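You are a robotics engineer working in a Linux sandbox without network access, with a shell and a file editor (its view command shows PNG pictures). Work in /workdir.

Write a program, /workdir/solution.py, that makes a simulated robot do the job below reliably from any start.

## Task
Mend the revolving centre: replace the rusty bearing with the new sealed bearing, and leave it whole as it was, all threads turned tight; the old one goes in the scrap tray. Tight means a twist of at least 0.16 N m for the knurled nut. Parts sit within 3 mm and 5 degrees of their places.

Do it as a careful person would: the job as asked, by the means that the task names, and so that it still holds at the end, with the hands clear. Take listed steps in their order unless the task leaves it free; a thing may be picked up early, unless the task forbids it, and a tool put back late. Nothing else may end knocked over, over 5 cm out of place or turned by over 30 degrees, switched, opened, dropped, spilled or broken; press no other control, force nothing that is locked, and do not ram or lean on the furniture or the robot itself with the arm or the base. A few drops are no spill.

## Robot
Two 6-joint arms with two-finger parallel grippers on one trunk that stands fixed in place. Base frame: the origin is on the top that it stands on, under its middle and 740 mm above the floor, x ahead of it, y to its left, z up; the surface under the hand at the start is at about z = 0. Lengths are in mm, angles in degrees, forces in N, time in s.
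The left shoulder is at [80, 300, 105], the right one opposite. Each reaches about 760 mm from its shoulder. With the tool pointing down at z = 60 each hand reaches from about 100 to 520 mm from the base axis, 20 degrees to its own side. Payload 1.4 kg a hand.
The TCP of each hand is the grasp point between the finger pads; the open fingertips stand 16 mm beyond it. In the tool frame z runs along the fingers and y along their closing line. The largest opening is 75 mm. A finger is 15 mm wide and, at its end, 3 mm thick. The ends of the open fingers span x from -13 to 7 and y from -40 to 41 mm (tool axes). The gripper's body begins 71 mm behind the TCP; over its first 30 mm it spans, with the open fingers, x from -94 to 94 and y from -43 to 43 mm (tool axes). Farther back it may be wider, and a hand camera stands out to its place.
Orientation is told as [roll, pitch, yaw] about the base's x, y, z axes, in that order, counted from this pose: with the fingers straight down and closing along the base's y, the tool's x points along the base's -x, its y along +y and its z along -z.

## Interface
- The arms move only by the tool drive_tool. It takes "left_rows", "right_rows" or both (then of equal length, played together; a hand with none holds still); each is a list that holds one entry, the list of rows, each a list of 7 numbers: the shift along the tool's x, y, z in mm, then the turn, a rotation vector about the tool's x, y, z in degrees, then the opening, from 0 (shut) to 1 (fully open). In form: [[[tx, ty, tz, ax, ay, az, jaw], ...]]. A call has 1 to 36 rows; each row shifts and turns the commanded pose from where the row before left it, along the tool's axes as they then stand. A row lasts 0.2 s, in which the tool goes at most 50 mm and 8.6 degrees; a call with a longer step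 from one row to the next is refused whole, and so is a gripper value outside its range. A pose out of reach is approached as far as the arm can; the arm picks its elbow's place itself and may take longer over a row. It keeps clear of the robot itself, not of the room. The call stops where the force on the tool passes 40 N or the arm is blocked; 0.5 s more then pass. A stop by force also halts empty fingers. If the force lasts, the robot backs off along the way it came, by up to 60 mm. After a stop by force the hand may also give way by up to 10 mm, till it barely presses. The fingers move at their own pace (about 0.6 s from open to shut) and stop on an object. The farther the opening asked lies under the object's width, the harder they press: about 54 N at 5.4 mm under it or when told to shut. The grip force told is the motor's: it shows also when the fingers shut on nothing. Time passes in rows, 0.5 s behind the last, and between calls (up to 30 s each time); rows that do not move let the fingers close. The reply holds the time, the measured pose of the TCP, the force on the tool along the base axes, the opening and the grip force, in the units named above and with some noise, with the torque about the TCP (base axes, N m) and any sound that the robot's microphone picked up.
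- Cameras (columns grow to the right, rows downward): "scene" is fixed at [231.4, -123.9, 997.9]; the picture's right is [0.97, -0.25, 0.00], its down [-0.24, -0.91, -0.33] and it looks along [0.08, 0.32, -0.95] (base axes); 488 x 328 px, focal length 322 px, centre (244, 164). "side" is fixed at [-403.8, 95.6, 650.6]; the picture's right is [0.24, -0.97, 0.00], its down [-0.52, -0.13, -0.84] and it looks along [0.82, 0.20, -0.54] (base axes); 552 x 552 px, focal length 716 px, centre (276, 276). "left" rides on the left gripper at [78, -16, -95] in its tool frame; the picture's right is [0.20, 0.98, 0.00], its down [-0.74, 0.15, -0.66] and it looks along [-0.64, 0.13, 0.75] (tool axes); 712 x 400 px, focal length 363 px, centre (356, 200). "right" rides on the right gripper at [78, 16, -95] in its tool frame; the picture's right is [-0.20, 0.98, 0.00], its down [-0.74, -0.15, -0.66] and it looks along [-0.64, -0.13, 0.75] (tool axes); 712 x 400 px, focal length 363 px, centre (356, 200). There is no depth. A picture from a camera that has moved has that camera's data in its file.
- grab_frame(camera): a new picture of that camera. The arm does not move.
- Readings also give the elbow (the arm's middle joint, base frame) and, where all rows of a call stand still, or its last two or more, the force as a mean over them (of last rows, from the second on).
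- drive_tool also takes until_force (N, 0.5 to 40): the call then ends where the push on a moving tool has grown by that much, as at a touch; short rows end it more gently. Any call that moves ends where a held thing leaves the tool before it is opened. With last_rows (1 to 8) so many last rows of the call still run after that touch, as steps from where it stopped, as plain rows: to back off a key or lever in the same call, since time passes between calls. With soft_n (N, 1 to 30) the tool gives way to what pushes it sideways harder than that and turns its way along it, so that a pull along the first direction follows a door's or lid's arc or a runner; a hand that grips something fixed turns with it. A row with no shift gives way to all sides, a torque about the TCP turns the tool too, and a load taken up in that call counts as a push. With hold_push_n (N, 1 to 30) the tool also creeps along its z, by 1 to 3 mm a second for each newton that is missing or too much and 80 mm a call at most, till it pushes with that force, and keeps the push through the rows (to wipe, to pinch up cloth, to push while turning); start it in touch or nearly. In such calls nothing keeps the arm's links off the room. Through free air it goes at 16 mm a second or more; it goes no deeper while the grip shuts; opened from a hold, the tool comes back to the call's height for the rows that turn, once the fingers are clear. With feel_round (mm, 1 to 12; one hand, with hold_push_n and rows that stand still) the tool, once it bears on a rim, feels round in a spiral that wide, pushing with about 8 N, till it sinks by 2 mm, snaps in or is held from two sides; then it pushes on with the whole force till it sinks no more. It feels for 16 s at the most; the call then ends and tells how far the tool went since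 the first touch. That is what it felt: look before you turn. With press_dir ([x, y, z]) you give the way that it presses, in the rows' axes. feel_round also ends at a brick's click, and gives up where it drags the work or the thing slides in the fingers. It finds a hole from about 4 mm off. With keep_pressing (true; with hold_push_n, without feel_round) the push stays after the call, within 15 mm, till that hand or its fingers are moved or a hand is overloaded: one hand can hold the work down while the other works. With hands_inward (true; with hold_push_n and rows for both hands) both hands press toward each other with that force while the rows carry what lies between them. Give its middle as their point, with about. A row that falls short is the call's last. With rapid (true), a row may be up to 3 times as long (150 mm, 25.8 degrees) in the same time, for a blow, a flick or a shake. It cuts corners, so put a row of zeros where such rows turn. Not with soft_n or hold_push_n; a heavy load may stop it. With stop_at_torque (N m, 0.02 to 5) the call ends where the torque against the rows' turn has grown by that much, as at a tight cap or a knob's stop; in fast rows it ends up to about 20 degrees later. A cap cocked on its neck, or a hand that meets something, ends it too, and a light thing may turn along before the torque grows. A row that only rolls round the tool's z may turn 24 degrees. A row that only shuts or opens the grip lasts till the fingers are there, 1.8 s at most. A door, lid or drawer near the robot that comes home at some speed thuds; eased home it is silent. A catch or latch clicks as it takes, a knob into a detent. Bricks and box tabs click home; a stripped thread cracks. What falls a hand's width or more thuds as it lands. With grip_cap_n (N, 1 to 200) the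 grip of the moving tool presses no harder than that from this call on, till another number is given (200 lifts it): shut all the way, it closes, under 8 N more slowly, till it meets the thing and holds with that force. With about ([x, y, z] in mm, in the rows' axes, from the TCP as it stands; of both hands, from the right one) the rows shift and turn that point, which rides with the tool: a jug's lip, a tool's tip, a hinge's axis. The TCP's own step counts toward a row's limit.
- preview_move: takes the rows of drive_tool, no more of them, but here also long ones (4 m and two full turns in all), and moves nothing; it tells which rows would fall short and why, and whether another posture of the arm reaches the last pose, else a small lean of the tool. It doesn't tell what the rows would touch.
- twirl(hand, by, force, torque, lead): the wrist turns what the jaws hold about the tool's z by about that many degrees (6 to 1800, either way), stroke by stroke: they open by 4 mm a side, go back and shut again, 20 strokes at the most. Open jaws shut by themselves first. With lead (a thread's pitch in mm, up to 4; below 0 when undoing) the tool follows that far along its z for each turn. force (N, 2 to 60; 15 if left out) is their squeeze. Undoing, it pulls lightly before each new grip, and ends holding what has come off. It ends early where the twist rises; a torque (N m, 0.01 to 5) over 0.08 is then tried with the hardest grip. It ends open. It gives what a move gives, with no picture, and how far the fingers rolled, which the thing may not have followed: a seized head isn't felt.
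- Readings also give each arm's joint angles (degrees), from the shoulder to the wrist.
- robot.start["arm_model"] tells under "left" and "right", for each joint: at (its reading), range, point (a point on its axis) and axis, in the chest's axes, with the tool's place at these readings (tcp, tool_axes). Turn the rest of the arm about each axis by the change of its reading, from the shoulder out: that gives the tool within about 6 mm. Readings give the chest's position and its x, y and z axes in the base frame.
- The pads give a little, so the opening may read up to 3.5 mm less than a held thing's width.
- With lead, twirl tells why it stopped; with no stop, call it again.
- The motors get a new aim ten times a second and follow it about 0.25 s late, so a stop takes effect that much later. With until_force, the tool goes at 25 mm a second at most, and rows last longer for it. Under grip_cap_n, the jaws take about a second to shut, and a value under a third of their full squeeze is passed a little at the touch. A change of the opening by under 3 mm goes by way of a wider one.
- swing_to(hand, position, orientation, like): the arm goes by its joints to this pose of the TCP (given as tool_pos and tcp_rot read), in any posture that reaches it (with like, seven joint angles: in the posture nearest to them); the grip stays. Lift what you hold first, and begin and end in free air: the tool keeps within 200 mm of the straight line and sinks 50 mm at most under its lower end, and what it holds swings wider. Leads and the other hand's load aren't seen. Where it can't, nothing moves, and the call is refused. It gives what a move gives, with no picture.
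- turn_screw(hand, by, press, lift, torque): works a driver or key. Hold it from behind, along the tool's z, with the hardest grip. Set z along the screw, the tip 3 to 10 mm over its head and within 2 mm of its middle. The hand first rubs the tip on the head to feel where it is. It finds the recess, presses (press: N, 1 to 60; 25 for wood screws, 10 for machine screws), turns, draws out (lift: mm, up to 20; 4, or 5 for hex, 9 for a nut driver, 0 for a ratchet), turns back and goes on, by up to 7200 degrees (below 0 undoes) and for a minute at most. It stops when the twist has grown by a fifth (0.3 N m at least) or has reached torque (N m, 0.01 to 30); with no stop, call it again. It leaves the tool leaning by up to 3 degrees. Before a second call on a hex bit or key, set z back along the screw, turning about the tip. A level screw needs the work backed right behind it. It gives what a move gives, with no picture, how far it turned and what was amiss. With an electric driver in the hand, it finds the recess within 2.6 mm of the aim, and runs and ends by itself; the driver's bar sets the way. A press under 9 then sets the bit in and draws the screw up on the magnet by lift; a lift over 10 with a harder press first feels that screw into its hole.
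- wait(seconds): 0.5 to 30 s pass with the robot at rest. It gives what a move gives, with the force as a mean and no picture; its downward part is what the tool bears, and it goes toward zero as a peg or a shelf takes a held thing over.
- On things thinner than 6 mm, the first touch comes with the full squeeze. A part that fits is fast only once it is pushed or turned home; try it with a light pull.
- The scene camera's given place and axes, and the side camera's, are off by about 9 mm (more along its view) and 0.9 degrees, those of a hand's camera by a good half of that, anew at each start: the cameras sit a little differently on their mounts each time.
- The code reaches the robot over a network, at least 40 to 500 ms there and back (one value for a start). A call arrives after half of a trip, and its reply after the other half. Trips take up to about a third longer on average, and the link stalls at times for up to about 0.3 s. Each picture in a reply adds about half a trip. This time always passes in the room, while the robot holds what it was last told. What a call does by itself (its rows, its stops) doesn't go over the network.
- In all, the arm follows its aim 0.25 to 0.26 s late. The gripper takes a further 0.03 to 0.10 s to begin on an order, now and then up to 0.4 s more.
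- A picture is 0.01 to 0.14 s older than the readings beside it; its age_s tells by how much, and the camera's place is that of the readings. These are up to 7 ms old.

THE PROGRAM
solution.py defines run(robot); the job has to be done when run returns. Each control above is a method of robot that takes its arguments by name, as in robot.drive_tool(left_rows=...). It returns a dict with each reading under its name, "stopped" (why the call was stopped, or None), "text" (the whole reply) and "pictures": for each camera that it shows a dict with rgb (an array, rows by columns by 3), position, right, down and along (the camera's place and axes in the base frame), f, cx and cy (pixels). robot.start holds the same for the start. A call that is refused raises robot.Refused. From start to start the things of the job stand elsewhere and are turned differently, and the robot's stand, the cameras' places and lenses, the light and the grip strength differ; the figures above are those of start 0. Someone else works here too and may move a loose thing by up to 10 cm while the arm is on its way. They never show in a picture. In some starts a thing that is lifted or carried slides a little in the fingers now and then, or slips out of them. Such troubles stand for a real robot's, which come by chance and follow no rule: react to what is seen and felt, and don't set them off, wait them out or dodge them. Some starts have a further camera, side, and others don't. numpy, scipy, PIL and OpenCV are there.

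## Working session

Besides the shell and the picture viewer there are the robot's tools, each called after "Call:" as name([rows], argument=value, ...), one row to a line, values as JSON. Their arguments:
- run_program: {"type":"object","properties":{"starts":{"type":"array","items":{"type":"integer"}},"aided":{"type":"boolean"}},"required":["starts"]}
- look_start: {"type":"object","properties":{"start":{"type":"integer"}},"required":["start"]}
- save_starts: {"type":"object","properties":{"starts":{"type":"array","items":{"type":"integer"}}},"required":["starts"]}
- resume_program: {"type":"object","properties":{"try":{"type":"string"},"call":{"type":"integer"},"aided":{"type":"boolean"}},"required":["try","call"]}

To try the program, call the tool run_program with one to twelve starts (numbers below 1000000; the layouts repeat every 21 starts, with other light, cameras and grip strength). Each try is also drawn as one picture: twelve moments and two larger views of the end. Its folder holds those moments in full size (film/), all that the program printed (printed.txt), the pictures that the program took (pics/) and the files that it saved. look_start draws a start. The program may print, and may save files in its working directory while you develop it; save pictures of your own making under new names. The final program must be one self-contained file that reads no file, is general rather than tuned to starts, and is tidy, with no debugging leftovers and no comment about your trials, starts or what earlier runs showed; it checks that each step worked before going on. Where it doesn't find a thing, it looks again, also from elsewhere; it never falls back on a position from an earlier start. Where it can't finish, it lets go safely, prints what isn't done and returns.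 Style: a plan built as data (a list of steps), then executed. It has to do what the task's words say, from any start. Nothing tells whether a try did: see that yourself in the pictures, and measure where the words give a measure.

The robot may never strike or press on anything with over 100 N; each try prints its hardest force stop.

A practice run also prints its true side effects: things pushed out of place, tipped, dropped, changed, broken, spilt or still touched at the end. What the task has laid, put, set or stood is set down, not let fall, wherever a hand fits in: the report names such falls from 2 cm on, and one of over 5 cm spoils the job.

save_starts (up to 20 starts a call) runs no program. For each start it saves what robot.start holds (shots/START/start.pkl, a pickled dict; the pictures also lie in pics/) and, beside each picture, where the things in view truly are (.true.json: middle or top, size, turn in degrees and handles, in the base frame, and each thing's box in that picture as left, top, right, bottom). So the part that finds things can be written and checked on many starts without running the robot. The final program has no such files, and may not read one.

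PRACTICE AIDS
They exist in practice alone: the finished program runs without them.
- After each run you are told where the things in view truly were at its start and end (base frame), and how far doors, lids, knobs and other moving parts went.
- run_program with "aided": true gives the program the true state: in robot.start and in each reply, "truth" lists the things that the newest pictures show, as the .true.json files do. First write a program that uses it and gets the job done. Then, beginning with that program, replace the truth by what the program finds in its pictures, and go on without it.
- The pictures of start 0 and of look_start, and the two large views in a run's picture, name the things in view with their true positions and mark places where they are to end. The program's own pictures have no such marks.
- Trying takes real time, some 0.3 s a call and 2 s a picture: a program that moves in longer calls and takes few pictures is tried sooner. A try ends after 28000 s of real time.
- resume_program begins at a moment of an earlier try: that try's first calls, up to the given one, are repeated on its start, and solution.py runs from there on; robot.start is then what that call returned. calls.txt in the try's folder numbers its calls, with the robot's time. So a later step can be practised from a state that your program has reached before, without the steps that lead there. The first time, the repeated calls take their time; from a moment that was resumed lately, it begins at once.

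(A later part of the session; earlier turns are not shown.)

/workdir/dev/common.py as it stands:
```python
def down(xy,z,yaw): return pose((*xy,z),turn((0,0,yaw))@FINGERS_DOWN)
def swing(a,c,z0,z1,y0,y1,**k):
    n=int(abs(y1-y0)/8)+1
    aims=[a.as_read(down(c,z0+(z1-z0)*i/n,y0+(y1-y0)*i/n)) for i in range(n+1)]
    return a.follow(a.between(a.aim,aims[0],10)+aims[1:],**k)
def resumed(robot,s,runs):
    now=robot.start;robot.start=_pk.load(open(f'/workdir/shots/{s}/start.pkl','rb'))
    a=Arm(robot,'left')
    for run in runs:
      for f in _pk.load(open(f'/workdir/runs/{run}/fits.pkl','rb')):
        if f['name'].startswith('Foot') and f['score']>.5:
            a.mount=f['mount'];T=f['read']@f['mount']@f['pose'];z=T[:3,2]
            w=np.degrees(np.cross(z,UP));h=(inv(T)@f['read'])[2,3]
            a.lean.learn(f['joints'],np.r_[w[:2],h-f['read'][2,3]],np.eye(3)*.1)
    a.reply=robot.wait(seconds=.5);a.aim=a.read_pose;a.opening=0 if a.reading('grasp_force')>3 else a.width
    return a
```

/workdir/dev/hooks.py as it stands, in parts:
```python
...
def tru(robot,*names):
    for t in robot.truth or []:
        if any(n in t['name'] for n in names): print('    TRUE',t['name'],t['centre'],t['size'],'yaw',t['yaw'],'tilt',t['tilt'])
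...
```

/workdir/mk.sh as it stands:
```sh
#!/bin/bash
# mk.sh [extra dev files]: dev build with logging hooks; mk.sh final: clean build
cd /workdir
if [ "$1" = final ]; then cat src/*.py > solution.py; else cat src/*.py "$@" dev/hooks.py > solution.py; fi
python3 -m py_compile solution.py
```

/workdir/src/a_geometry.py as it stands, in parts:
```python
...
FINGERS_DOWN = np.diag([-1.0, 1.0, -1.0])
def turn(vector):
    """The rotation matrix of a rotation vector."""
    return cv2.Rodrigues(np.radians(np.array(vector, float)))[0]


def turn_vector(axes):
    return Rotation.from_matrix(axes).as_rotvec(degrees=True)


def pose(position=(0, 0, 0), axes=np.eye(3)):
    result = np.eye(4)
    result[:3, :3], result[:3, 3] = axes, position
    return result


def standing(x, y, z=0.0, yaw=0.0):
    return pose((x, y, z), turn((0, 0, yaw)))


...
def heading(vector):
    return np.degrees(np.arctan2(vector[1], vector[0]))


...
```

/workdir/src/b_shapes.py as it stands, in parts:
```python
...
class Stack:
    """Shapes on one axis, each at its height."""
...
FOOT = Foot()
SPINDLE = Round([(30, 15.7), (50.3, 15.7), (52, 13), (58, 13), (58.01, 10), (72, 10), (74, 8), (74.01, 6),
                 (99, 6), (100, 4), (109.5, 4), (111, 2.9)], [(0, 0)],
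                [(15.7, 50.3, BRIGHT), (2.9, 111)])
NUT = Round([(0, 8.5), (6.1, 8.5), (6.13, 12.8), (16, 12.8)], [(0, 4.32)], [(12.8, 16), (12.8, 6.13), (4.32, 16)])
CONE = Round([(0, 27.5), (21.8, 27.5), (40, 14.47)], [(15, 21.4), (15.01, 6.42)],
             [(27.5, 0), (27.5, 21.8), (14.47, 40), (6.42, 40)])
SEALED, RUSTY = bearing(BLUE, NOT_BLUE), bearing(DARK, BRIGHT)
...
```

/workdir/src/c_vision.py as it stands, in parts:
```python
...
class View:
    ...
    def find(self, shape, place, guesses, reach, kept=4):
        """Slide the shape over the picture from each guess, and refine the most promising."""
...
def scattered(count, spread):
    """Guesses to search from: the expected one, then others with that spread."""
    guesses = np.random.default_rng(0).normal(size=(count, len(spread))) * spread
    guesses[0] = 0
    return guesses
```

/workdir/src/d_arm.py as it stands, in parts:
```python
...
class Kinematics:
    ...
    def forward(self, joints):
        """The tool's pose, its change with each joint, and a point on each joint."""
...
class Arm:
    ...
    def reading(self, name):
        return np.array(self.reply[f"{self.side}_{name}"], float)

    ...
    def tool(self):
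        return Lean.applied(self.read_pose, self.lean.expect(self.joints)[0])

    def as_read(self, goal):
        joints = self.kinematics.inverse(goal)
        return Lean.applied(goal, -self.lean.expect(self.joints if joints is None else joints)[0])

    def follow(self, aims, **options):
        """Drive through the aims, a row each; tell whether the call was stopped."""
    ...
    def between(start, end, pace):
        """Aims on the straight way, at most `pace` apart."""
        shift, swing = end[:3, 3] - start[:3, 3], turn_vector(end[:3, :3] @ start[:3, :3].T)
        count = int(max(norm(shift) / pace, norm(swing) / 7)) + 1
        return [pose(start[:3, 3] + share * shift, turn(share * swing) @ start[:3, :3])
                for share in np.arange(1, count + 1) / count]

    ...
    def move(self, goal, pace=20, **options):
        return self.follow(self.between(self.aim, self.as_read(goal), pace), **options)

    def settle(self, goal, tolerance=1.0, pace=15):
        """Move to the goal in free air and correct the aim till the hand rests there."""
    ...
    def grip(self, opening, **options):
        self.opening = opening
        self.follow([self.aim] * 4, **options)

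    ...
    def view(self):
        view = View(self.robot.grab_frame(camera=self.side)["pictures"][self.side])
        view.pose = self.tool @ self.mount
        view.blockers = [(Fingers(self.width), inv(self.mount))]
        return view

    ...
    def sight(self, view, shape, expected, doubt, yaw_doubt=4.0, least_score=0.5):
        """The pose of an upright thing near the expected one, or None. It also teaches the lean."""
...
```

View /workdir/v/m.png

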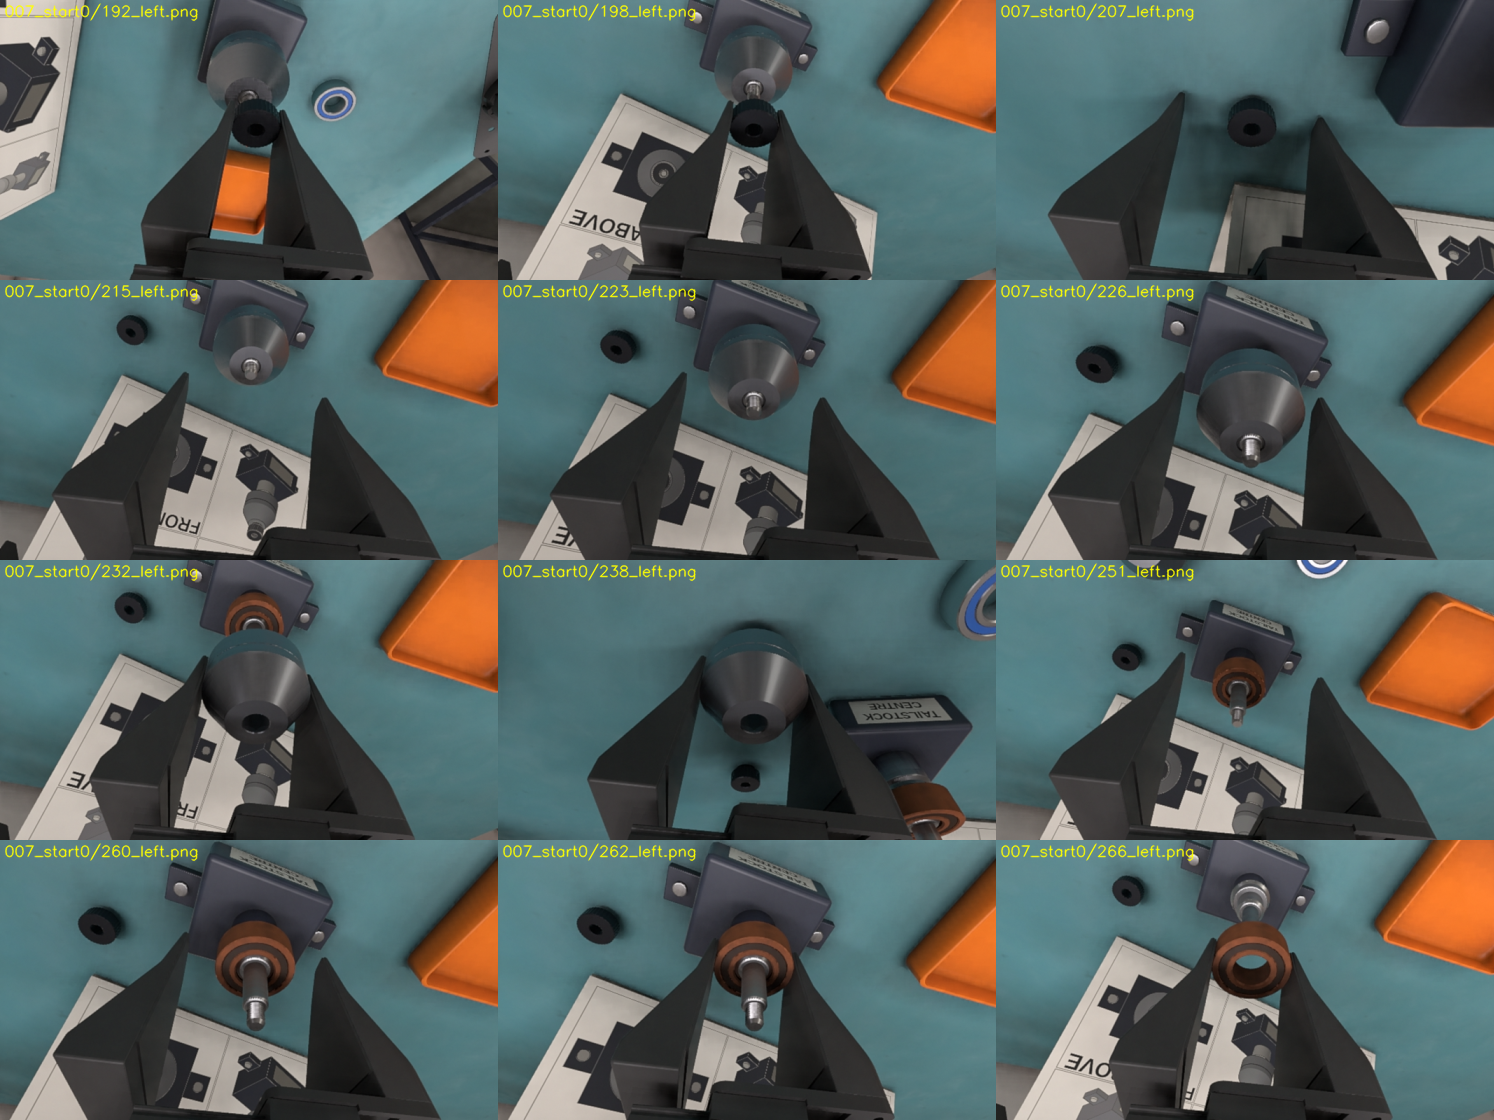

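```bash
cd /workdir && tail -3 runs/007_start0/calls.txt && cat > dev/e5.py <<'E'
GRASP=pose((0,0,19),FINGERS_DOWN)
def ease(a,goal,pace=1.5,amp=.45,**k):
    ch=a.kinematics.forward(a.joints)[1]@a.WIGGLE*amp
    aims=a.between(a.aim,a.as_read(goal),pace)
    return a.follow([pose(q[:3,3]+ch[:3]*(-1)**i,turn(ch[3:]*(-1)**i)@q[:3,:3]) for i,q in enumerate(aims)]+[aims[-1]]*3,**k)
def held(a,v,part):
    f=v.find(part,lambda g:inv(a.mount)@pose((g[0]*2,g[1]*.7,10+g[2]*2),turn((g[3],g[4]*3,0)))@pose((0,0,9),FINGERS_DOWN),scattered(12,np.ones(5)),15)
    H=a.mount@f.pose;print('    held',H[:3,3],turn_vector(H[:3,:3]@FINGERS_DOWN));v.blockers.append((part,f.pose));return H
def run(robot):
    a=resumed(robot,0,['006_start0']);yaw=-36;C=standing(289,126.6,0,-135)
    def pick(part,xy):
        y=heading(xy-a.kinematics.root);a.opening=75
        a.move(down(a.tool[:2,3],150,y));a.move(down(xy,150,y));a.settle(down(xy,75,y),5)
        P=a.sight(a.view(),part,standing(*xy),10)
        a.settle(down(P[:2,3],35,y),2);P=a.sight(a.view(),part,P,2)
        a.settle(down(P[:2,3],21,y),1.5);P=a.sight(a.view(),part,P,2)
        a.grip(0,grip_cap_n=35);held(a,a.view(),part)
        a.move(down(xy,150,y),10);a.move(down(C[:2,3],150,yaw))
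    def fit(part,low,seat,name):
        nonlocal C
        H=GRASP
        for z in (122,116,116):
            a.settle(standing(*C[:2,3],z,yaw)@inv(H));v=a.view();H=held(a,v,part);C=a.sight(v,low,C,2)
            print('    miss',(a.tool@H)[:3,3]-C[:3,3]);tru(robot,name)
        for z in [z for z in (105,90,78,66) if z>seat+3]+[seat-6]:
            ease(a,standing(*C[:2,3],z,yaw)@inv(H));v=a.view();h=held(a,v,part);print('    miss',(a.tool@h)[:3,3]-C[:3,3]);tru(robot,name)
        return H
    pick(SEALED,np.array((240,224)));fit(SEALED,Stack((FOOT,0),(SPINDLE,0)),58,'sealed');a.aim=a.read_pose;a.grip(75);a.view();tru(robot,'sealed')
    pick(CONE,np.array((172,108)));fit(CONE,Stack((FOOT,0),(SPINDLE,0),(SEALED,58)),59.5,'cone');a.aim=a.read_pose;a.grip(75);a.view();tru(robot,'cone')
    pick(NUT,np.array((249,19)));yaw=54;fit(NUT,Stack((FOOT,0),(CONE,59.5)),107.5,'nut')
E
./mk.sh dev/common.py dev/e5.py
```

```text
245 622.0 s grab_frame
246 627.5 s drive_tool
247 627.6 s grab_frame
```

Call:
resume_program(try="007_start0", call=247, aided=true)

```text
start 0: the program ran to its end; ended at 904 s after 105 calls; force stops 0; side effects: tc nut is still touched; picture: runs/008_start0/film.png
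truly, at the start (base frame, mm): sealed bearing middle [240.0, 224.0, 8.0], turned 142.0 degrees; cone head middle [293.0, 131.0, 79.0], turned -135.0 degrees; knurled nut middle [293.0, 131.0, 108.0], turned -135.0 degrees; scrap top [401.0, 318.0, 4.0], turned -132.0 degrees; scrap tray middle [401.0, 318.0, 15.0], turned -132.0 degrees; leaflet middle [518.0, 10.0, 133.0], turned -147.0 degrees
truly, at the end (base frame, mm): sealed bearing middle [294.0, 131.0, 66.0], turned 130.0 degrees; cone head middle [293.0, 131.0, 79.0], turned -135.0 degrees; knurled nut middle [293.0, 131.0, 115.0], turned -166.0 degrees; rusty bearing middle [403.0, 317.0, 12.0], turned -96.0 degrees; scrap top [401.0, 318.0, 4.0], turned -132.0 degrees; scrap tray middle [401.0, 318.0, 15.0], turned -132.0 degrees; leaflet middle [518.0, 10.0, 133.0], turned -147.0 degrees
2 0.0 
    fit#32 v30 NUT 0.80 g [-0.1 -0.3  0.1 -0.5 -0.3 -0. ]
    sight [248.   18.2   0. ] tool [248.8  18.9  18.7] lean [ 3.6 -2.5  1.8]
  c91 t866 l drive4 {'grip_cap_n': 35} [248.7  18.8  16.9] [ -3.9  -1.5 -55.8] F [-0.4 -0.4  1.4] Tz 0.0 w 25.2 31.3 
    fit#33 v31 NUT 0.65 g [ 0.1  0.1 -0.3 -0.  -0. ]
    held [ 0.2  0.1 18.5] [-0.  -0.1  0. ]
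  c93 t870 l drive14  [251.2  18.1 140. ] [ -4.   -0.9 -55.8] F [-1.4  1.7 -1.8] Tz 0.02 w 25.2 31.7 
  c94 t872 l drive6  [290.6 127.2 142.9] [ -3.8  -0.1 -36. ] F [ 3.3 -2.4  1.6] Tz 0.01 w 25.2 31.6 
  c95 t878 l drive28  [287.8 128.8 139.7] [-1.3  3.6 54. ] F [-0.3 -0.9 -1. ] Tz -0.02 w 24.9 31.6 
  c96 t882 l drive16  [290.6 126.8 143.3] [-1.9  3.8 54. ] F [-0.2  0.1 -0.1] Tz -0.02 w 24.9 31.8 
  c97 t886 l drive16  [288.9 126.8 141.7] [-1.8  4.  54. ] F [-0.6  1.8 -1.8] Tz -0.03 w 24.9 31.8 
    fit#34 v32 NUT 0.66 g [-0.   0.2 -0.2  0.2 -0. ]
    held [-0.   0.1 18.6] [ 0.2 -0.1 -0. ]
    fit#35 v32 FOOT+CONE 0.81 g [-0.7 -0.9  0.5  0.9 -0.7  0.1]
    sight [291.  125.4   0. ] tool [288.9 126.8 139.7] lean [ 4.2 -0.7 -2. ]
    miss [ -2.2   1.4 121. ]
    TRUE knurled nut [291.0, 132.0, 129.0] [26.0, 26.0, 16.0] yaw -166.0 tilt 0
  c99 t890 l drive16  [290.9 125.3 136.4] [-1.7  4.1 54. ] F [-1.3 -0.2 -0.6] Tz -0.01 w 24.9 32.0 
    fit#36 v33 NUT 0.68 g [-0.   0.2 -0.2  0.3 -0. ]
    held [-0.   0.1 18.7] [ 0.3 -0.1  0. ]
    fit#37 v33 FOOT+CONE 0.81 g [-0.4 -0.8  0.2  0.1  0.1  0. ]
    sight [291.1 125.6   0. ] tool [290.9 125.3 134.5] lean [ 4.2 -0.7 -1.9]
    miss [ -0.4  -0.3 115.8]
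    TRUE knurled nut [293.0, 130.0, 124.0] [26.0, 26.0, 16.0] yaw -166.0 tilt 0
  c101 t895 l drive16  [290.8 124.5 135.7] [-1.7  4.  53.7] F [ 0.7  0.6 -0.9] Tz 0.0 w 24.9 31.6 
  c102 t899 l drive16  [290.4 125.9 136.1] [-1.5  4.  54.1] F [-2.1  0.8 -2. ] Tz -0.04 w 24.9 31.3 
    fit#38 v34 NUT 0.69 g [ 0.   0.1 -0.2  0.3 -0.1]
    held [-0.   0.1 18.6] [ 0.3 -0.2 -0. ]
    fit#39 v34 FOOT+CONE 0.81 g [-0.6 -0.5  0.3 -0.3 -0.6 -0.1]
    sight [290.6 124.5   0. ] tool [290.4 125.9 134.3] lean [ 4.2 -0.7 -1.8]
    miss [ -0.4   1.4 115.7]
    TRUE knurled nut [293.0, 132.0, 124.0] [26.0, 26.0, 16.0] yaw -166.0 tilt 0
  c104 t904 l drive14  [290.6 124.7 127. ] [-2.   4.1 53.9] F [1.6 1.2 3.9] Tz -0.07 w 24.9 31.9 
    fit#40 v35 NUT 0.75 g [ 0.   0.2 -0.1  0.2 -0. ]
    held [ 0.1  0.1 18.8] [ 0.2 -0.1 -0. ]
    miss [ -0.1   0.1 106.4]
    TRUE knurled nut [293.0, 131.0, 115.0] [26.0, 26.0, 16.0] yaw -166.0 tilt 0
```

```bash
cd /workdir && grep -v "^    fit" runs/008_start0/printed.txt | cut -c1-170 | head -150; tail -2 runs/008_start0/calls.txt
```

```text
  c1 t629 l wait0 {'seconds': 0.5} [289.4 126.2 108.7] [ -4.   -1.8 -36.8] F [-0.1  0.3 -0.2] Tz -0.04 w 75.1 0.0 
  c2 t630 l drive3  [289.9 125.1 144.5] [ -4.4  -1.1 -23.9] F [-1.3  0.5 -1.7] Tz -0.07 w 75.1 0.0 
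  c3 t632 l drive6  [243.1 219.7 149.2] [ -3.9  -1.5 -21.6] F [ 2.7 -3.   1.8] Tz 0.04 w 75.1 0.1 
  c4 t637 l drive21  [236.9 223.4  71.8] [ -4.   -1.3 -22. ] F [ 0.1 -1.   0. ] Tz 0.01 w 75.1 0.1 
    sight [238.2 218.8   0. ] tool [236.9 223.4  75.3] lean [ 4.3 -0.1  3.5]
  c6 t643 l drive18  [238.7 221.2  30.3] [ -3.6  -1.1 -22.4] F [-1.6  2.5 -1.5] Tz 0.11 w 75.0 0.0 
  c7 t646 l drive16  [239.7 221.2  31.3] [ -3.1  -1.2 -22.6] F [1.6 3.8 0. ] Tz 0.19 w 74.8 0.0 
  c8 t650 l drive16  [239.3 221.   31. ] [ -3.6  -1.2 -22.6] F [ 0.5  1.1 -1.8] Tz 0.19 w 74.8 0.1 
  c9 t654 l drive16  [239.2 220.5  30.6] [ -3.6  -1.7 -22.5] F [ 1.1  2.9 -1.9] Tz 0.31 w 74.7 0.0 
    sight [237.1 217.1   0. ] tool [239.2 220.5  34. ] lean [ 4.4 -0.1  3.4]
  c11 t660 l drive16  [239.6 218.4  22.6] [ -3.7  -1.9 -21.9] F [0.6 6.6 3.3] Tz 0.46 w 74.4 0.2 
  c12 t664 l drive16  [240.4 218.3  21.1] [ -3.9  -2.4 -22.4] F [0.2 8.7 8.3] Tz 0.49 w 74.3 0.1 
  c13 t668 l drive16  [239.7 218.3  21.7] [ -3.9  -1.9 -22.4] F [-0.4 12.4 11.4] Tz 0.6 w 74.1 0.1 
  c14 t672 l drive16  [239.8 218.   21.2] [ -3.8  -2.1 -22.5] F [ 0.8 14.4 16.4] Tz 0.81 w 73.6 0.1 
    sight [236.5 216.1   0. ] tool [239.8 218.   25. ] lean [ 4.5 -0.   3.8]
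  c16 t676 l drive4 {'grip_cap_n': 35} [236.1 212.2  15.4] [ -4.5  -1.4 -25.2] F [0.6 3.2 8.9] Tz 0.02 w 41.3 30.5 
    held [ 1.6  0.4 19.1] [-0.1 -0.7  0. ]
  c18 t681 l drive13  [236.2 215.6 121.3] [ -7.5   1.5 -26.1] F [-0.6 -0.9 -3.1] Tz 0.05 w 41.3 30.6 
  c19 t683 l drive6  [279.8 118.  130.7] [ -7.6  -0.6 -39.2] F [-5.   3.4 -2.7] Tz 0.02 w 41.3 30.2 
  c20 t686 l drive16  [279.6 117.2 127.2] [ -7.3  -0.6 -39.5] F [ 1.  -0.8  2.2] Tz -0.04 w 41.3 30.1 
  c21 t690 l drive17  [286.3 124.  132.7] [ -5.2  -0.7 -36.1] F [-2.3  0.8 -3.1] Tz -0.02 w 41.3 30.1 
  c22 t694 l drive16  [289.6 125.8 137.4] [ -4.   -1.5 -36. ] F [ 0.1 -0.2 -1. ] Tz -0.03 w 41.3 30.6 
  c23 t698 l drive16  [288.8 127.3 139.4] [ -3.8  -1.6 -36. ] F [-0.4 -0.7 -1.2] Tz -0.04 w 41.3 30.6 
    held [ 1.6  0.4 19. ] [-0.5 -0.9 -0. ]
    sight [289.3 126.6   0. ] tool [288.8 127.3 140.8] lean [ 4.2 -1.   1.4]
    miss [ -1.5   2.1 121.8]
    TRUE sealed bearing [291.0, 133.0, 132.0] [42.0, 42.0, 16.0] yaw 130.0 tilt 1
  c25 t704 l drive16  [290.4 126.  134.6] [ -4.2  -0.9 -35.8] F [-0.6 -0.1 -1.5] Tz 0.0 w 41.3 30.6 
  c26 t708 l drive16  [291.5 124.5 133.3] [ -4.6  -0.8 -35.7] F [ 0.2 -0.2 -0.8] Tz 0.01 w 41.3 30.0 
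  c27 t712 l drive16  [290.  124.6 133. ] [ -4.5  -0.5 -36. ] F [ 0.   0.7 -1.8] Tz 0.03 w 41.3 30.3 
    held [ 1.6  0.5 19.1] [-0.8 -0.8  0. ]
    sight [289.2 126.7   0. ] tool [290.  124.6 134.5] lean [ 4.2 -1.   1.5]
    miss [ -0.6  -0.7 115.4]
    TRUE sealed bearing [292.0, 131.0, 125.0] [42.0, 42.0, 16.0] yaw 130.0 tilt 0
  c29 t718 l drive16  [291.3 126.4 133. ] [ -4.8  -0.7 -35.8] F [ 0.5 -1.3 -0.2] Tz 0.04 w 41.3 30.3 
  c30 t722 l drive16  [289.9 124.4 132.6] [ -4.8  -0.6 -36.2] F [-1.   0.7 -1.4] Tz 0.03 w 41.3 29.7 
  c31 t726 l drive16  [290.4 125.7 131.7] [ -4.9  -0.5 -36. ] F [-2.  -0.1 -2.6] Tz 0.0 w 41.3 30.7 
  c32 t730 l drive16  [291.1 125.3 133.3] [ -4.8  -0.8 -36. ] F [-1.5  0.9 -1.4] Tz 0.02 w 41.3 30.2 
    held [ 1.6  0.4 19.1] [-0.6 -1.   0. ]
    sight [289.1 126.8   0. ] tool [291.1 125.3 134.8] lean [ 4.2 -1.1  1.5]
    miss [  0.6  -0.3 115.7]
    TRUE sealed bearing [293.0, 131.0, 126.0] [42.0, 42.0, 16.0] yaw 130.0 tilt 0
  c34 t734 l drive11  [291.1 124.6 124.3] [ -4.7  -0.8 -36.1] F [ 2.7 -0.4  1.6] Tz 0.01 w 41.3 30.4 
    held [ 1.6  0.4 19. ] [-0.6 -1.1 -0. ]
    miss [  0.6  -0.9 106.9]
    TRUE sealed bearing [293.0, 131.0, 116.0] [42.0, 42.0, 16.0] yaw 130.0 tilt 0
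  c36 t739 l drive14  [290.1 125.1 108.9] [ -4.7  -0.7 -36.1] F [0.3 0.2 0. ] Tz 0.04 w 41.3 30.3 
    held [ 1.6  0.3 19. ] [-0.4 -1.1  0. ]
    miss [-0.5 -0.5 91.7]
    TRUE sealed bearing [292.0, 132.0, 101.0] [42.0, 42.0, 16.0] yaw 130.0 tilt 0
  c38 t743 l drive12  [290.5 125.6  98.5] [ -4.8  -0.8 -36. ] F [-0.6  0.9 -0.6] Tz 0.02 w 41.3 29.8 
    held [ 1.8  0.4 18.8] [-0.5 -0.9 -0. ]
    miss [-0.2  0.1 81.4]
    TRUE sealed bearing [292.0, 132.0, 91.0] [42.0, 42.0, 16.0] yaw 130.0 tilt 0
  c40 t747 l drive12  [290.2 125.2  86.9] [ -4.7  -1.1 -36.1] F [-1.   0.3 -0.6] Tz 0.02 w 41.3 30.3 
    held [ 1.8  0.4 18.7] [-0.5 -0.9  0. ]
    miss [-0.5 -0.3 70. ]
    TRUE sealed bearing [293.0, 131.0, 80.0] [42.0, 42.0, 16.0] yaw 130.0 tilt 1
  c42 t752 l drive13  [291.9 124.9  74.2] [ -4.7  -1.3 -36. ] F [ 1.1 -0.1  0.8] Tz 0.0 w 41.3 30.8 
    held [ 1.6  0.4 19. ] [-0.4 -1.3  0. ]
    miss [ 1.5 -0.7 57.1]
    TRUE sealed bearing [294.0, 131.0, 67.0] [42.0, 42.0, 16.0] yaw 130.0 tilt 1
  c44 t754 l drive4  [291.4 124.7  73.7] [ -4.7  -1.2 -36.1] F [-0.4 -0.4  0.3] Tz -0.01 w 75.1 0.1 
    TRUE sealed bearing [294.0, 131.0, 66.0] [42.0, 42.0, 16.0] yaw 130.0 tilt 0
  c46 t756 l drive4  [291.2 124.2 135.7] [ -4.2  -1.9 -57.8] F [ 0.3  1.6 -2.7] Tz 0.02 w 75.1 0.1 
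  c47 t758 l drive7  [170.3 108.7 145.3] [ -4.6  -0.6 -60.7] F [ 2.7 -2.2  1.8] Tz -0.06 w 75.1 0.0 
  c48 t763 l drive21  [168.4 110.4  68.2] [ -4.1  -1.  -60.3] F [ 0.3  1.  -0.4] Tz 0.0 w 75.1 0.0 
  c49 t767 l drive16  [172.8 108.3  71.8] [ -3.8  -1.7 -59.7] F [-0.3  0.1 -0.4] Tz -0.02 w 75.1 0.1 
    sight [173.4 107.6   0. ] tool [172.8 108.3  73. ] lean [ 3.7 -2.6  1.2]
  c51 t772 l drive18  [173.9 107.9  33.3] [ -3.8  -1.9 -59.4] F [-1.3  2.7 -1.1] Tz 0.04 w 75.1 0.1 
    sight [172.7 106.7   0. ] tool [173.9 107.9  34.2] lean [ 3.8 -2.6  0.9]
  c53 t776 l drive16  [173.2 107.1  19.1] [ -4.1  -1.7 -59.4] F [0.  0.3 0.1] Tz 0.02 w 75.1 0.0 
    sight [172.6 106.6   0. ] tool [173.2 107.1  19.8] lean [ 3.8 -2.6  0.7]
  c55 t779 l drive4 {'grip_cap_n': 35} [173.2 106.8  19.1] [ -4.2  -1.7 -59.3] F [0.1 0.  0.4] Tz 0.02 w 54.5 32.2 
    held [-0.3  0.1 19.7] [-0.  -0.3  0. ]
  c57 t783 l drive13  [175.3 104.8 135.9] [ -4.2  -0.8 -59.6] F [ 1.4  0.  -6.5] Tz 0.04 w 54.5 32.4 
  c58 t784 l drive6  [291.7 124.8 141.2] [ -4.1  -1.9 -37.2] F [-4.4  1.5 -6. ] Tz -0.03 w 54.5 32.7 
  c59 t788 l drive16  [290.9 126.  133. ] [ -4.3  -1.2 -36.3] F [-2.   1.  -4.6] Tz -0.05 w 54.5 31.9 
  c60 t792 l drive16  [290.2 125.1 136.9] [ -4.3  -1.3 -36.1] F [ 0.  -0.4 -3.9] Tz -0.02 w 54.5 32.9 
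  c61 t796 l drive16  [287.6 127.1 136.2] [ -4.1  -1.  -35.9] F [ 0.8 -0.5 -4.4] Tz -0.03 w 54.5 32.3 
  c62 t800 l drive16  [289.1 127.1 139.9] [ -4.   -1.5 -35.8] F [-0.8  1.5 -5.5] Tz 0.02 w 54.5 32.2 
    held [-0.3  0.1 20.1] [ 0.1  0.  -0. ]
    sight [289.3 127.6   0. ] tool [289.1 127.1 141.4] lean [ 4.2 -1.2  1.5]
    miss [  0.1  -0.6 121.3]
    TRUE cone head [294.0, 130.0, 141.0] [55.0, 55.0, 40.0] yaw -135.0 tilt 0
  c64 t806 l drive16  [288.8 127.7 133.5] [ -3.9  -1.3 -35.8] F [-0.5 -0.1 -4.4] Tz 0.03 w 54.5 32.5 
    held [-0.4  0.1 20.1] [ 0.1  0.1 -0. ]
    sight [289.3 127.1   0. ] tool [288.8 127.7 135.1] lean [ 4.2 -1.2  1.6]
    miss [ -0.2   0.6 115. ]
    TRUE cone head [293.0, 131.0, 134.0] [55.0, 55.0, 40.0] yaw -135.0 tilt 0
  c66 t811 l drive16  [289.  126.9 134.7] [ -4.   -1.7 -35.8] F [-0.7  0.  -4.7] Tz -0.01 w 54.5 32.2 
  c67 t815 l drive16  [289.7 127.3 134.9] [ -4.   -1.7 -35.8] F [ 1.  -0.3 -3.8] Tz -0.01 w 54.5 32.3 
  c68 t819 l drive16  [287.5 127.4 133.5] [ -4.   -1.3 -35.9] F [-1.6  0.4 -6.6] Tz 0.01 w 54.5 32.8 
  c69 t823 l drive16  [289.2 126.4 134.7] [ -4.   -1.8 -36. ] F [-0.8  0.4 -4.3] Tz 0.01 w 54.5 32.5 
    held [-0.4  0.1 20.1] [0.1 0.1 0. ]
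    sight [289.1 126.8   0. ] tool [289.2 126.4 136.2] lean [ 4.2 -1.2  1.5]
    miss [  0.6  -0.6 116.1]
    TRUE cone head [294.0, 130.0, 136.0] [55.0, 55.0, 40.0] yaw -135.0 tilt 1
  c71 t828 l drive12  [288.6 127.  124.2] [ -4.   -1.4 -35.9] F [-0.6  0.8 -4.1] Tz 0.04 w 54.5 32.6 
    held [-0.4  0.1 20.1] [0.1 0.  0. ]
    miss [ -0.1   0.1 105.6]
    TRUE cone head [293.0, 131.0, 125.0] [55.0, 55.0, 40.0] yaw -135.0 tilt 0
  c73 t832 l drive14  [289.  126.5 110.9] [ -4.   -1.7 -35.9] F [-0.7  0.8 -3.3] Tz 0.03 w 54.5 32.4 
    held [-0.4  0.1 20.1] [0.1 0.1 0. ]
    miss [ 0.3 -0.5 92.4]
    TRUE cone head [294.0, 131.0, 112.0] [55.0, 55.0, 40.0] yaw -135.0 tilt 0
  c75 t835 l drive12  [289.2 126.9  99.1] [ -4.   -1.8 -35.9] F [-0.3 -0.1 -4.2] Tz 0.04 w 54.5 32.4 
    held [-0.4  0.1 20.1] [ 0.1  0.1 -0. ]
    miss [ 0.5 -0.1 80.6]
    TRUE cone head [293.0, 131.0, 100.0] [55.0, 55.0, 40.0] yaw -135.0 tilt 1
  c77 t839 l drive12  [288.5 127.   86.9] [ -4.   -2.  -35.9] F [-0.8  0.3 -4.3] Tz 0.08 w 54.5 32.3 
    held [-0.4  0.2 20.1] [ 0.   0.1 -0. ]
    miss [-0.1  0.  68.4]
    TRUE cone head [293.0, 131.0, 88.0] [55.0, 55.0, 40.0] yaw -135.0 tilt 1
  c79 t842 l drive12  [289.2 127.2  77.7] [ -4.   -2.3 -35.8] F [ 0.8 -1.   1.4] Tz 0.0 w 54.5 32.5 
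    held [-0.3  0.2 20. ] [-0.   0.4 -0. ]
    miss [ 0.6  0.2 59.3]
    TRUE cone head [293.0, 131.0, 79.0] [55.0, 55.0, 40.0] yaw -135.0 tilt 1
  c81 t845 l drive4  [289.4 127.2  77.7] [ -4.   -2.3 -36. ] F [ 1.9 -1.4  0.6] Tz 0.05 w 74.2 0.0 
    TRUE cone head [293.0, 131.0, 79.0] [55.0, 55.0, 40.0] yaw -135.0 tilt 0
  c83 t846 l drive4  [290.  127.4 139.5] [ -3.6  -2.3 -54.2] F [-0.6  0.5 -1.4] Tz 0.0 w 74.2 0.0 
  c84 t848 l drive6  [249.2  21.4 148.8] [ -4.2  -2.3 -56.9] F [-1.8  4.4 -3.1] Tz -0.02 w 74.2 0.1 
  c85 t853 l drive20  [246.3  21.1  74.6] [ -4.2  -1.5 -56.6] F [-1.   1.  -0.3] Tz -0.02 w 74.2 0.0 
    sight [249.   18.8   0. ] tool [246.3  21.1  76.4] lean [ 3.6 -2.4  1.8]
  c87 t858 l drive18  [250.   17.9  32.7] [ -3.9  -1.8 -56.1] F [-0.5  0.   0.1] Tz -0.04 w 74.2 0.2 
    sight [248.9  18.9   0. ] tool [250.   17.9  34.4] lean [ 3.6 -2.4  1.7]
  c89 t862 l drive16  [248.8  18.9  16.9] [ -3.9  -1.5 -56. ] F [-0.6  0.5 -0.1] Tz -0.01 w 74.2 0.0 
    sight [248.   18.2   0. ] tool [248.8  18.9  18.7] lean [ 3.6 -2.5  1.8]
  c91 t866 l drive4 {'grip_cap_n': 35} [248.7  18.8  16.9] [ -3.9  -1.5 -55.8] F [-0.4 -0.4  1.4] Tz 0.0 w 25.2 31.3 
    held [ 0.2  0.1 18.5] [-0.  -0.1  0. ]
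  c93 t870 l drive14  [251.2  18.1 140. ] [ -4.   -0.9 -55.8] F [-1.4  1.7 -1.8] Tz 0.02 w 25.2 31.7 
  c94 t872 l drive6  [290.6 127.2 142.9] [ -3.8  -0.1 -36. ] F [ 3.3 -2.4  1.6] Tz 0.01 w 25.2 31.6 
  c95 t878 l drive28  [287.8 128.8 139.7] [-1.3  3.6 54. ] F [-0.3 -0.9 -1. ] Tz -0.02 w 24.9 31.6 
  c96 t882 l drive16  [290.6 126.8 143.3] [-1.9  3.8 54. ] F [-0.2  0.1 -0.1] Tz -0.02 w 24.9 31.8 
  c97 t886 l drive16  [288.9 126.8 141.7] [-1.8  4.  54. ] F [-0.6  1.8 -1.8] Tz -0.03 w 24.9 31.8 
    held [-0.   0.1 18.6] [ 0.2 -0.1 -0. ]
    sight [291.  125.4   0. ] tool [288.9 126.8 139.7] lean [ 4.2 -0.7 -2. ]
    miss [ -2.2   1.4 121. ]
    TRUE knurled nut [291.0, 132.0, 129.0] [26.0, 26.0, 16.0] yaw -166.0 tilt 0
  c99 t890 l drive16  [290.9 125.3 136.4] [-1.7  4.1 54. ] F [-1.3 -0.2 -0.6] Tz -0.01 w 24.9 32.0 
    held [-0.   0.1 18.7] [ 0.3 -0.1  0. ]
    sight [291.1 125.6   0. ] tool [290.9 125.3 134.5] lean [ 4.2 -0.7 -1.9]
    miss [ -0.4  -0.3 115.8]
    TRUE knurled nut [293.0, 130.0, 124.0] [26.0, 26.0, 16.0] yaw -166.0 tilt 0
  c101 t895 l drive16  [290.8 124.5 135.7] [-1.7  4.  53.7] F [ 0.7  0.6 -0.9] Tz 0.0 w 24.9 31.6 
  c102 t899 l drive16  [290.4 125.9 136.1] [-1.5  4.  54.1] F [-2.1  0.8 -2. ] Tz -0.04 w 24.9 31.3 
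    held [-0.   0.1 18.6] [ 0.3 -0.2 -0. ]
    sight [290.6 124.5   0. ] tool [290.4 125.9 134.3] lean [ 4.2 -0.7 -1.8]
    miss [ -0.4   1.4 115.7]
    TRUE knurled nut [293.0, 132.0, 124.0] [26.0, 26.0, 16.0] yaw -166.0 tilt 0
351 903.5 s drive_tool
352 903.6 s grab_frame
```

```bash
cd /workdir && sed -n '1,8p' dev/e5.py >> dev/common.py && cat > dev/e6.py <<'E'
def run(robot):
    a=resumed(robot,0,['006_start0']);yaw=-36;C=standing(290.6,124.7,0,-135);low=Stack((FOOT,0),(CONE,59.5))
    h=107;a.aim=a.as_read(standing(*C[:2,3],101.5,54)@pose((0,0,18.6),FINGERS_DOWN))
    for i in range(16):
        st=swing(a,C[:2,3],h+15,h+14.4,yaw+90,yaw-90,stop_at_torque=.25);tru(robot,'nut','cone')
        if st:
            print(a.reply['text']);a.view();a.follow([a.aim]*3);break
        a.aim=a.read_pose
        a.grip(45);h-=.625
        swing(a,C[:2,3],h+20,h+20,yaw-90,yaw+90)
        a.settle(down(C[:2,3],h+19,yaw+90),2.5)
        v=a.view();v.blockers.append((NUT,inv(v.pose)@C@standing(0,0,h)));C=a.sight(v,low,C,2);v.blockers.pop()
        cam=a.tool@a.mount
        f=v.find(NUT,lambda g:inv(cam)@C@standing(g[0]*.3,g[1]*.3,h+g[2]*1.5),scattered(3,np.ones(3)),8);h+=f.guess[2]*1.5;print('h',h)
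        a.settle(down(C[:2,3],h+19,yaw+90),1.5)
        a.grip(0,grip_cap_n=35)
E
./mk.sh dev/common.py dev/e6.py
```

```text
(no output)
```

Call:
resume_program(try="008_start0", call=352, aided=true)

```text
start 0: the program ran to its end; ended at 935 s after 12 calls; force stops 0; side effects: tc nut is still touched; picture: runs/009_start0/film.png
truly, at the start (base frame, mm): sealed bearing middle [240.0, 224.0, 8.0], turned 142.0 degrees; cone head middle [293.0, 131.0, 79.0], turned -135.0 degrees; knurled nut middle [293.0, 131.0, 108.0], turned -135.0 degrees; scrap top [401.0, 318.0, 4.0], turned -132.0 degrees; scrap tray middle [401.0, 318.0, 15.0], turned -132.0 degrees; leaflet middle [518.0, 10.0, 133.0], turned -147.0 degrees
truly, at the end (base frame, mm): sealed bearing middle [294.0, 131.0, 66.0], turned 130.0 degrees; cone head middle [293.0, 131.0, 79.0], turned -135.0 degrees; knurled nut middle [293.0, 131.0, 114.0], turned 11.0 degrees; rusty bearing middle [403.0, 317.0, 12.0], turned -96.0 degrees; scrap top [401.0, 318.0, 4.0], turned -132.0 degrees; scrap tray middle [401.0, 318.0, 15.0], turned -132.0 degrees; leaflet middle [518.0, 10.0, 133.0], turned -147.0 degrees
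econds': 0.5} [290.6 124.6 127.1] [-2.   4.1 53.9] F [1.2 1.1 4.8] Tz -0.02 w 24.7 31.8 
  c2 t910 l drive24 {'stop_at_torque': 0.25} [289.  125.5 120.8] [  -0.3   -4.7 -122.7] F [-0.9 -1.2  4.4] Tz 0.07 w 24.7 31.7 
    TRUE cone head [293.0, 131.0, 79.0] [55.0, 55.0, 40.0] yaw -135.0 tilt 0
    TRUE knurled nut [293.0, 131.0, 114.0] [26.0, 26.0, 16.0] yaw 18.0 tilt 0
  c3 t912 l drive4  [291.8 121.8 120.4] [   0.6   -4.9 -125. ] F [-0.1 -0.9  0.8] Tz 0.02 w 44.7 0.2 
  c4 t917 l drive24  [292.3 120.3 124.5] [-2.5  3.9 48.2] F [ 2.3 -1.5  1.5] Tz -0.06 w 44.7 0.1 
  c5 t921 l drive16  [293.  122.4 123.4] [-3.   3.8 50.3] F [-0.5 -0.7 -0.2] Tz -0.03 w 44.7 0.1 
  c6 t925 l drive16  [290.7 125.9 127.8] [-2.3  3.6 54.2] F [-0.1  0.6  1.3] Tz -0.04 w 44.7 0.0 
    fit#0 v2 FOOT+CONE 0.83 g [-0.7 -1.6  0.4  0.3  0.4  0.1]
    sight [291.2 125.6   0. ] tool [290.7 125.9 125.8] lean [ 4.2 -0.5 -2. ]
    fit#1 v2 NUT 0.73 g [-0.1 -0.7 -0.2]
h 106.08074195562266
  c8 t930 l drive16  [290.8 124.9 126.8] [-1.8  3.7 54.1] F [-0.9  0.1 -0.7] Tz -0.01 w 44.7 0.1 
  c9 t932 l drive4 {'grip_cap_n': 35} [290.8 125.2 126.8] [-1.8  3.7 54. ] F [-1.4  0.3  0.3] Tz 0.04 w 24.9 31.4 
  c10 t934 l drive24 {'stop_at_torque': 0.25} [290.5 125.1 126.8] [-3.   3.6 46.2] F [2.8 0.5 1. ] Tz -0.04 w 24.9 31.7 {'stopped': 'stopped in row 4 (left hand): the torque grew by the amount asked; the comm'}
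    TRUE cone head [293.0, 131.0, 79.0] [55.0, 55.0, 40.0] yaw -135.0 tilt 0
    TRUE knurled nut [293.0, 131.0, 114.0] [26.0, 26.0, 16.0] yaw 9.0 tilt 0
t: 933.5
left_tool_pos: [290.5, 125.1, 126.8]
left_tcp_rot: [-3.0, 3.6, 46.2]
left_ft_force: [2.8, 0.5, 1.0]
left_wrist_torque: [-0.2, -0.03, -0.04]
left_grip_width: 24.9
left_grasp_force: 31.7
left_joint angles: [26.3, 3.9, 0.0, 101.0, 73.4, 85.6, 72.7]
left_elbow: [97.5, 281.3, 369.3]
right_tool_pos: [388.8, -219.7, 122.0]
right_tcp_rot: [0.3, 1.1, 0.4]
right_ft_force: [0.7, -0.8, 0.3]
right_wrist_torque: [-0.01, -0.04, -0.04]
right_grip_width: 75.0
right_grasp_force: 0.0
right_joint angles: [12.0, 25.6, 0.0, 73.9, 81.5, 89.5, 11.5]
right_elbow: [189.8, -273.4, 342.5]
left joints allow a turn about the tool's z of: [210.0, -40.0]
chest position: [-0.0, -0.2, 105.1]
chest axes: [[1.0, -0.0001, 0.0], [0.0001, 1.0, 0.0], [0.0, 0.0, 1.0]]
stopped in row 4 (left hand): the torque grew by the amount asked; the commanded pose is now the measured one
  c12 t935 l drive3  [290.5 124.9 126.8] [-2.5  3.7 48.4] F [2.2 0.6 3.3] Tz -0.08 w 24.9 31.8
```

```bash
cd /workdir && cat > dev/e6.py <<'E'
def run(robot):
    a=resumed(robot,0,['006_start0']);yaw=-36;C=standing(290.6,124.7,0,-135);low=Stack((FOOT,0),(CONE,59.5))
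    h=107;a.aim=a.as_read(standing(*C[:2,3],101.5,54)@pose((0,0,18.6),FINGERS_DOWN))
    for i in range(11):
        y=yaw+90
        for k in range(5):
            if not swing(a,C[:2,3],h+(15 if i==0 else 19),h+(14.4 if i==0 else 18.4),y,yaw-90,stop_at_torque=.2+.05*k): break
            y=a.reading('tcp_rot')[2]
        tru(robot,'nut')
        a.grip(45);h-=.625
        swing(a,C[:2,3],h+20,h+20,yaw-90,yaw+90)
        a.settle(down(C[:2,3],h+19,yaw+90),2.5)
        v=a.view();v.blockers.append((NUT,inv(v.pose)@C@standing(0,0,h)));C=a.sight(v,low,C,2);v.blockers.pop()
        cam=a.tool@a.mount
        f=v.find(NUT,lambda g:inv(cam)@C@standing(g[0]*.3,g[1]*.3,h+g[2]*1.5),scattered(3,np.ones(3)),8);h+=f.guess[2]*1.5;print('h',h)
        a.settle(down(C[:2,3],h+19,yaw+90),1.5)
        a.grip(0,grip_cap_n=35)
E
./mk.sh dev/common.py dev/e6.py
```

```text
(no output)
```

Call:
resume_program(try="008_start0", call=352, aided=true)

```text
start 0: the program ran to its end; ended at 1201 s after 88 calls; force stops 0; side effects: tc nut is still touched; picture: runs/010_start0/film.png
truly, at the start (base frame, mm): sealed bearing middle [240.0, 224.0, 8.0], turned 142.0 degrees; cone head middle [293.0, 131.0, 79.0], turned -135.0 degrees; knurled nut middle [293.0, 131.0, 108.0], turned -135.0 degrees; scrap top [401.0, 318.0, 4.0], turned -132.0 degrees; scrap tray middle [401.0, 318.0, 15.0], turned -132.0 degrees; leaflet middle [518.0, 10.0, 133.0], turned -147.0 degrees
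truly, at the end (base frame, mm): cone head middle [293.0, 131.0, 79.0], turned -135.0 degrees; knurled nut middle [293.0, 131.0, 108.0], turned 44.0 degrees; rusty bearing middle [403.0, 317.0, 12.0], turned -96.0 degrees; scrap top [401.0, 318.0, 4.0], turned -132.0 degrees; scrap tray middle [401.0, 318.0, 15.0], turned -132.0 degrees; leaflet middle [518.0, 10.0, 133.0], turned -147.0 degrees
 [ 1.9 -0.1  2.1] Tz -0.06 w 25.1 31.5 {'stopped': 'stopped in row 8 (left hand): the torque grew by the amount asked; the comm'}
  c71 t1146 l drive19 {'stop_at_torque': 0.25} [288.4 125.1 114.3] [  -0.4   -4.4 -120.4] F [ 1.4 -2.2  1.3] Tz 0.03 w 24.8 32.0 
    TRUE knurled nut [293.0, 131.0, 109.0] [26.0, 26.0, 16.0] yaw -139.0 tilt 0
  c72 t1147 l drive4  [289.5 124.8 113.9] [  -0.2   -4.5 -122.7] F [ 2.2 -2.5  0.7] Tz 0.01 w 44.9 0.0 
  c73 t1153 l drive24  [289.2 123.1 121. ] [-1.4  4.2 54. ] F [ 3.4 -2.1  1. ] Tz -0.01 w 44.9 0.0 
  c74 t1156 l drive16  [288.8 125.5 120.2] [-1.6  4.2 56.2] F [-2.4  1.2 -1.3] Tz -0.04 w 44.9 0.0 
  c75 t1160 l drive16  [292.2 124.5 122.4] [-2.   3.9 54.8] F [-0.4 -0.2 -0.3] Tz 0.01 w 44.9 0.1 
    fit#18 v11 FOOT+CONE 0.85 g [-0.1 -0.4 -0.2 -0.2 -0.1 -0. ]
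    sight [290.9 125.4   0. ] tool [292.2 124.5 120.6] lean [ 4.2 -0.7 -1.8]
    fit#19 v11 NUT 0.74 g [-0.3 -0.5 -0.2]
h 100.60758732341866
  c77 t1165 l drive16  [292.  126.4 120. ] [-1.9  3.8 53.9] F [-1.   0.8 -0.4] Tz 0.08 w 44.9 0.1 
  c78 t1169 l drive16  [289.9 125.4 119.4] [-1.7  3.8 53.5] F [-1.   0.2 -1. ] Tz 0.0 w 44.9 0.0 
  c79 t1173 l drive16  [291.4 125.5 121.3] [-2.1  3.7 53.7] F [ 0.4  0.2 -0.2] Tz 0.01 w 44.9 0.2 
  c80 t1175 l drive4 {'grip_cap_n': 35} [291.3 125.9 121.3] [-2.1  3.7 53.7] F [0.3 0.2 0. ] Tz 0.0 w 24.8 31.5 
  c81 t1181 l drive24 {'stop_at_torque': 0.2} [288.8 126.  115.1] [ -2.4  -3.5 -91. ] F [0.1 1.9 0.6] Tz -0.09 w 24.8 31.1 {'stopped': 'stopped in row 21 (left hand): the torque grew by the amount asked; the com'}
  c82 t1183 l drive6 {'stop_at_torque': 0.25} [288.4 125.1 115. ] [  -0.3   -4.6 -121.3] F [-1.1 -1.   1.4] Tz 0.07 w 24.8 31.5 
    TRUE knurled nut [293.0, 131.0, 108.0] [26.0, 26.0, 16.0] yaw 45.0 tilt 0
  c83 t1184 l drive4  [290.8 123.3 113.8] [   0.2   -4.7 -123.8] F [ 2.6 -2.3  1.2] Tz 0.03 w 44.7 0.0 
  c84 t1190 l drive24  [289.1 123.6 120.3] [-1.4  4.4 52.9] F [ 3.8 -0.4  1.9] Tz -0.05 w 44.7 0.0 
  c85 t1194 l drive16  [289.9 125.6 119.8] [-1.6  4.1 55.2] F [-1.2  0.4 -1.1] Tz -0.03 w 44.7 0.1 
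    fit#20 v12 FOOT+CONE 0.85 g [ 0.1 -0.5 -0.4 -0.1  0.1  0. ]
    sight [290.7 125.5   0. ] tool [289.9 125.6 118.1] lean [ 4.2 -0.7 -1.7]
    fit#21 v12 NUT 0.70 g [ 0.  -0.4  0.2]
h 100.25465793966322
  c87 t1199 l drive16  [291.6 124.6 120.3] [-2.   3.9 54.8] F [-0.6  0.4 -0.7] Tz 0.05 w 44.7 0.1 
  c88 t1201 l drive4 {'grip_cap_n': 35} [290.6 124.8 120.3] [-1.8  3.8 54.6] F [0.9 0.1 1.3] Tz 0.02 w 24.9 31.5
```

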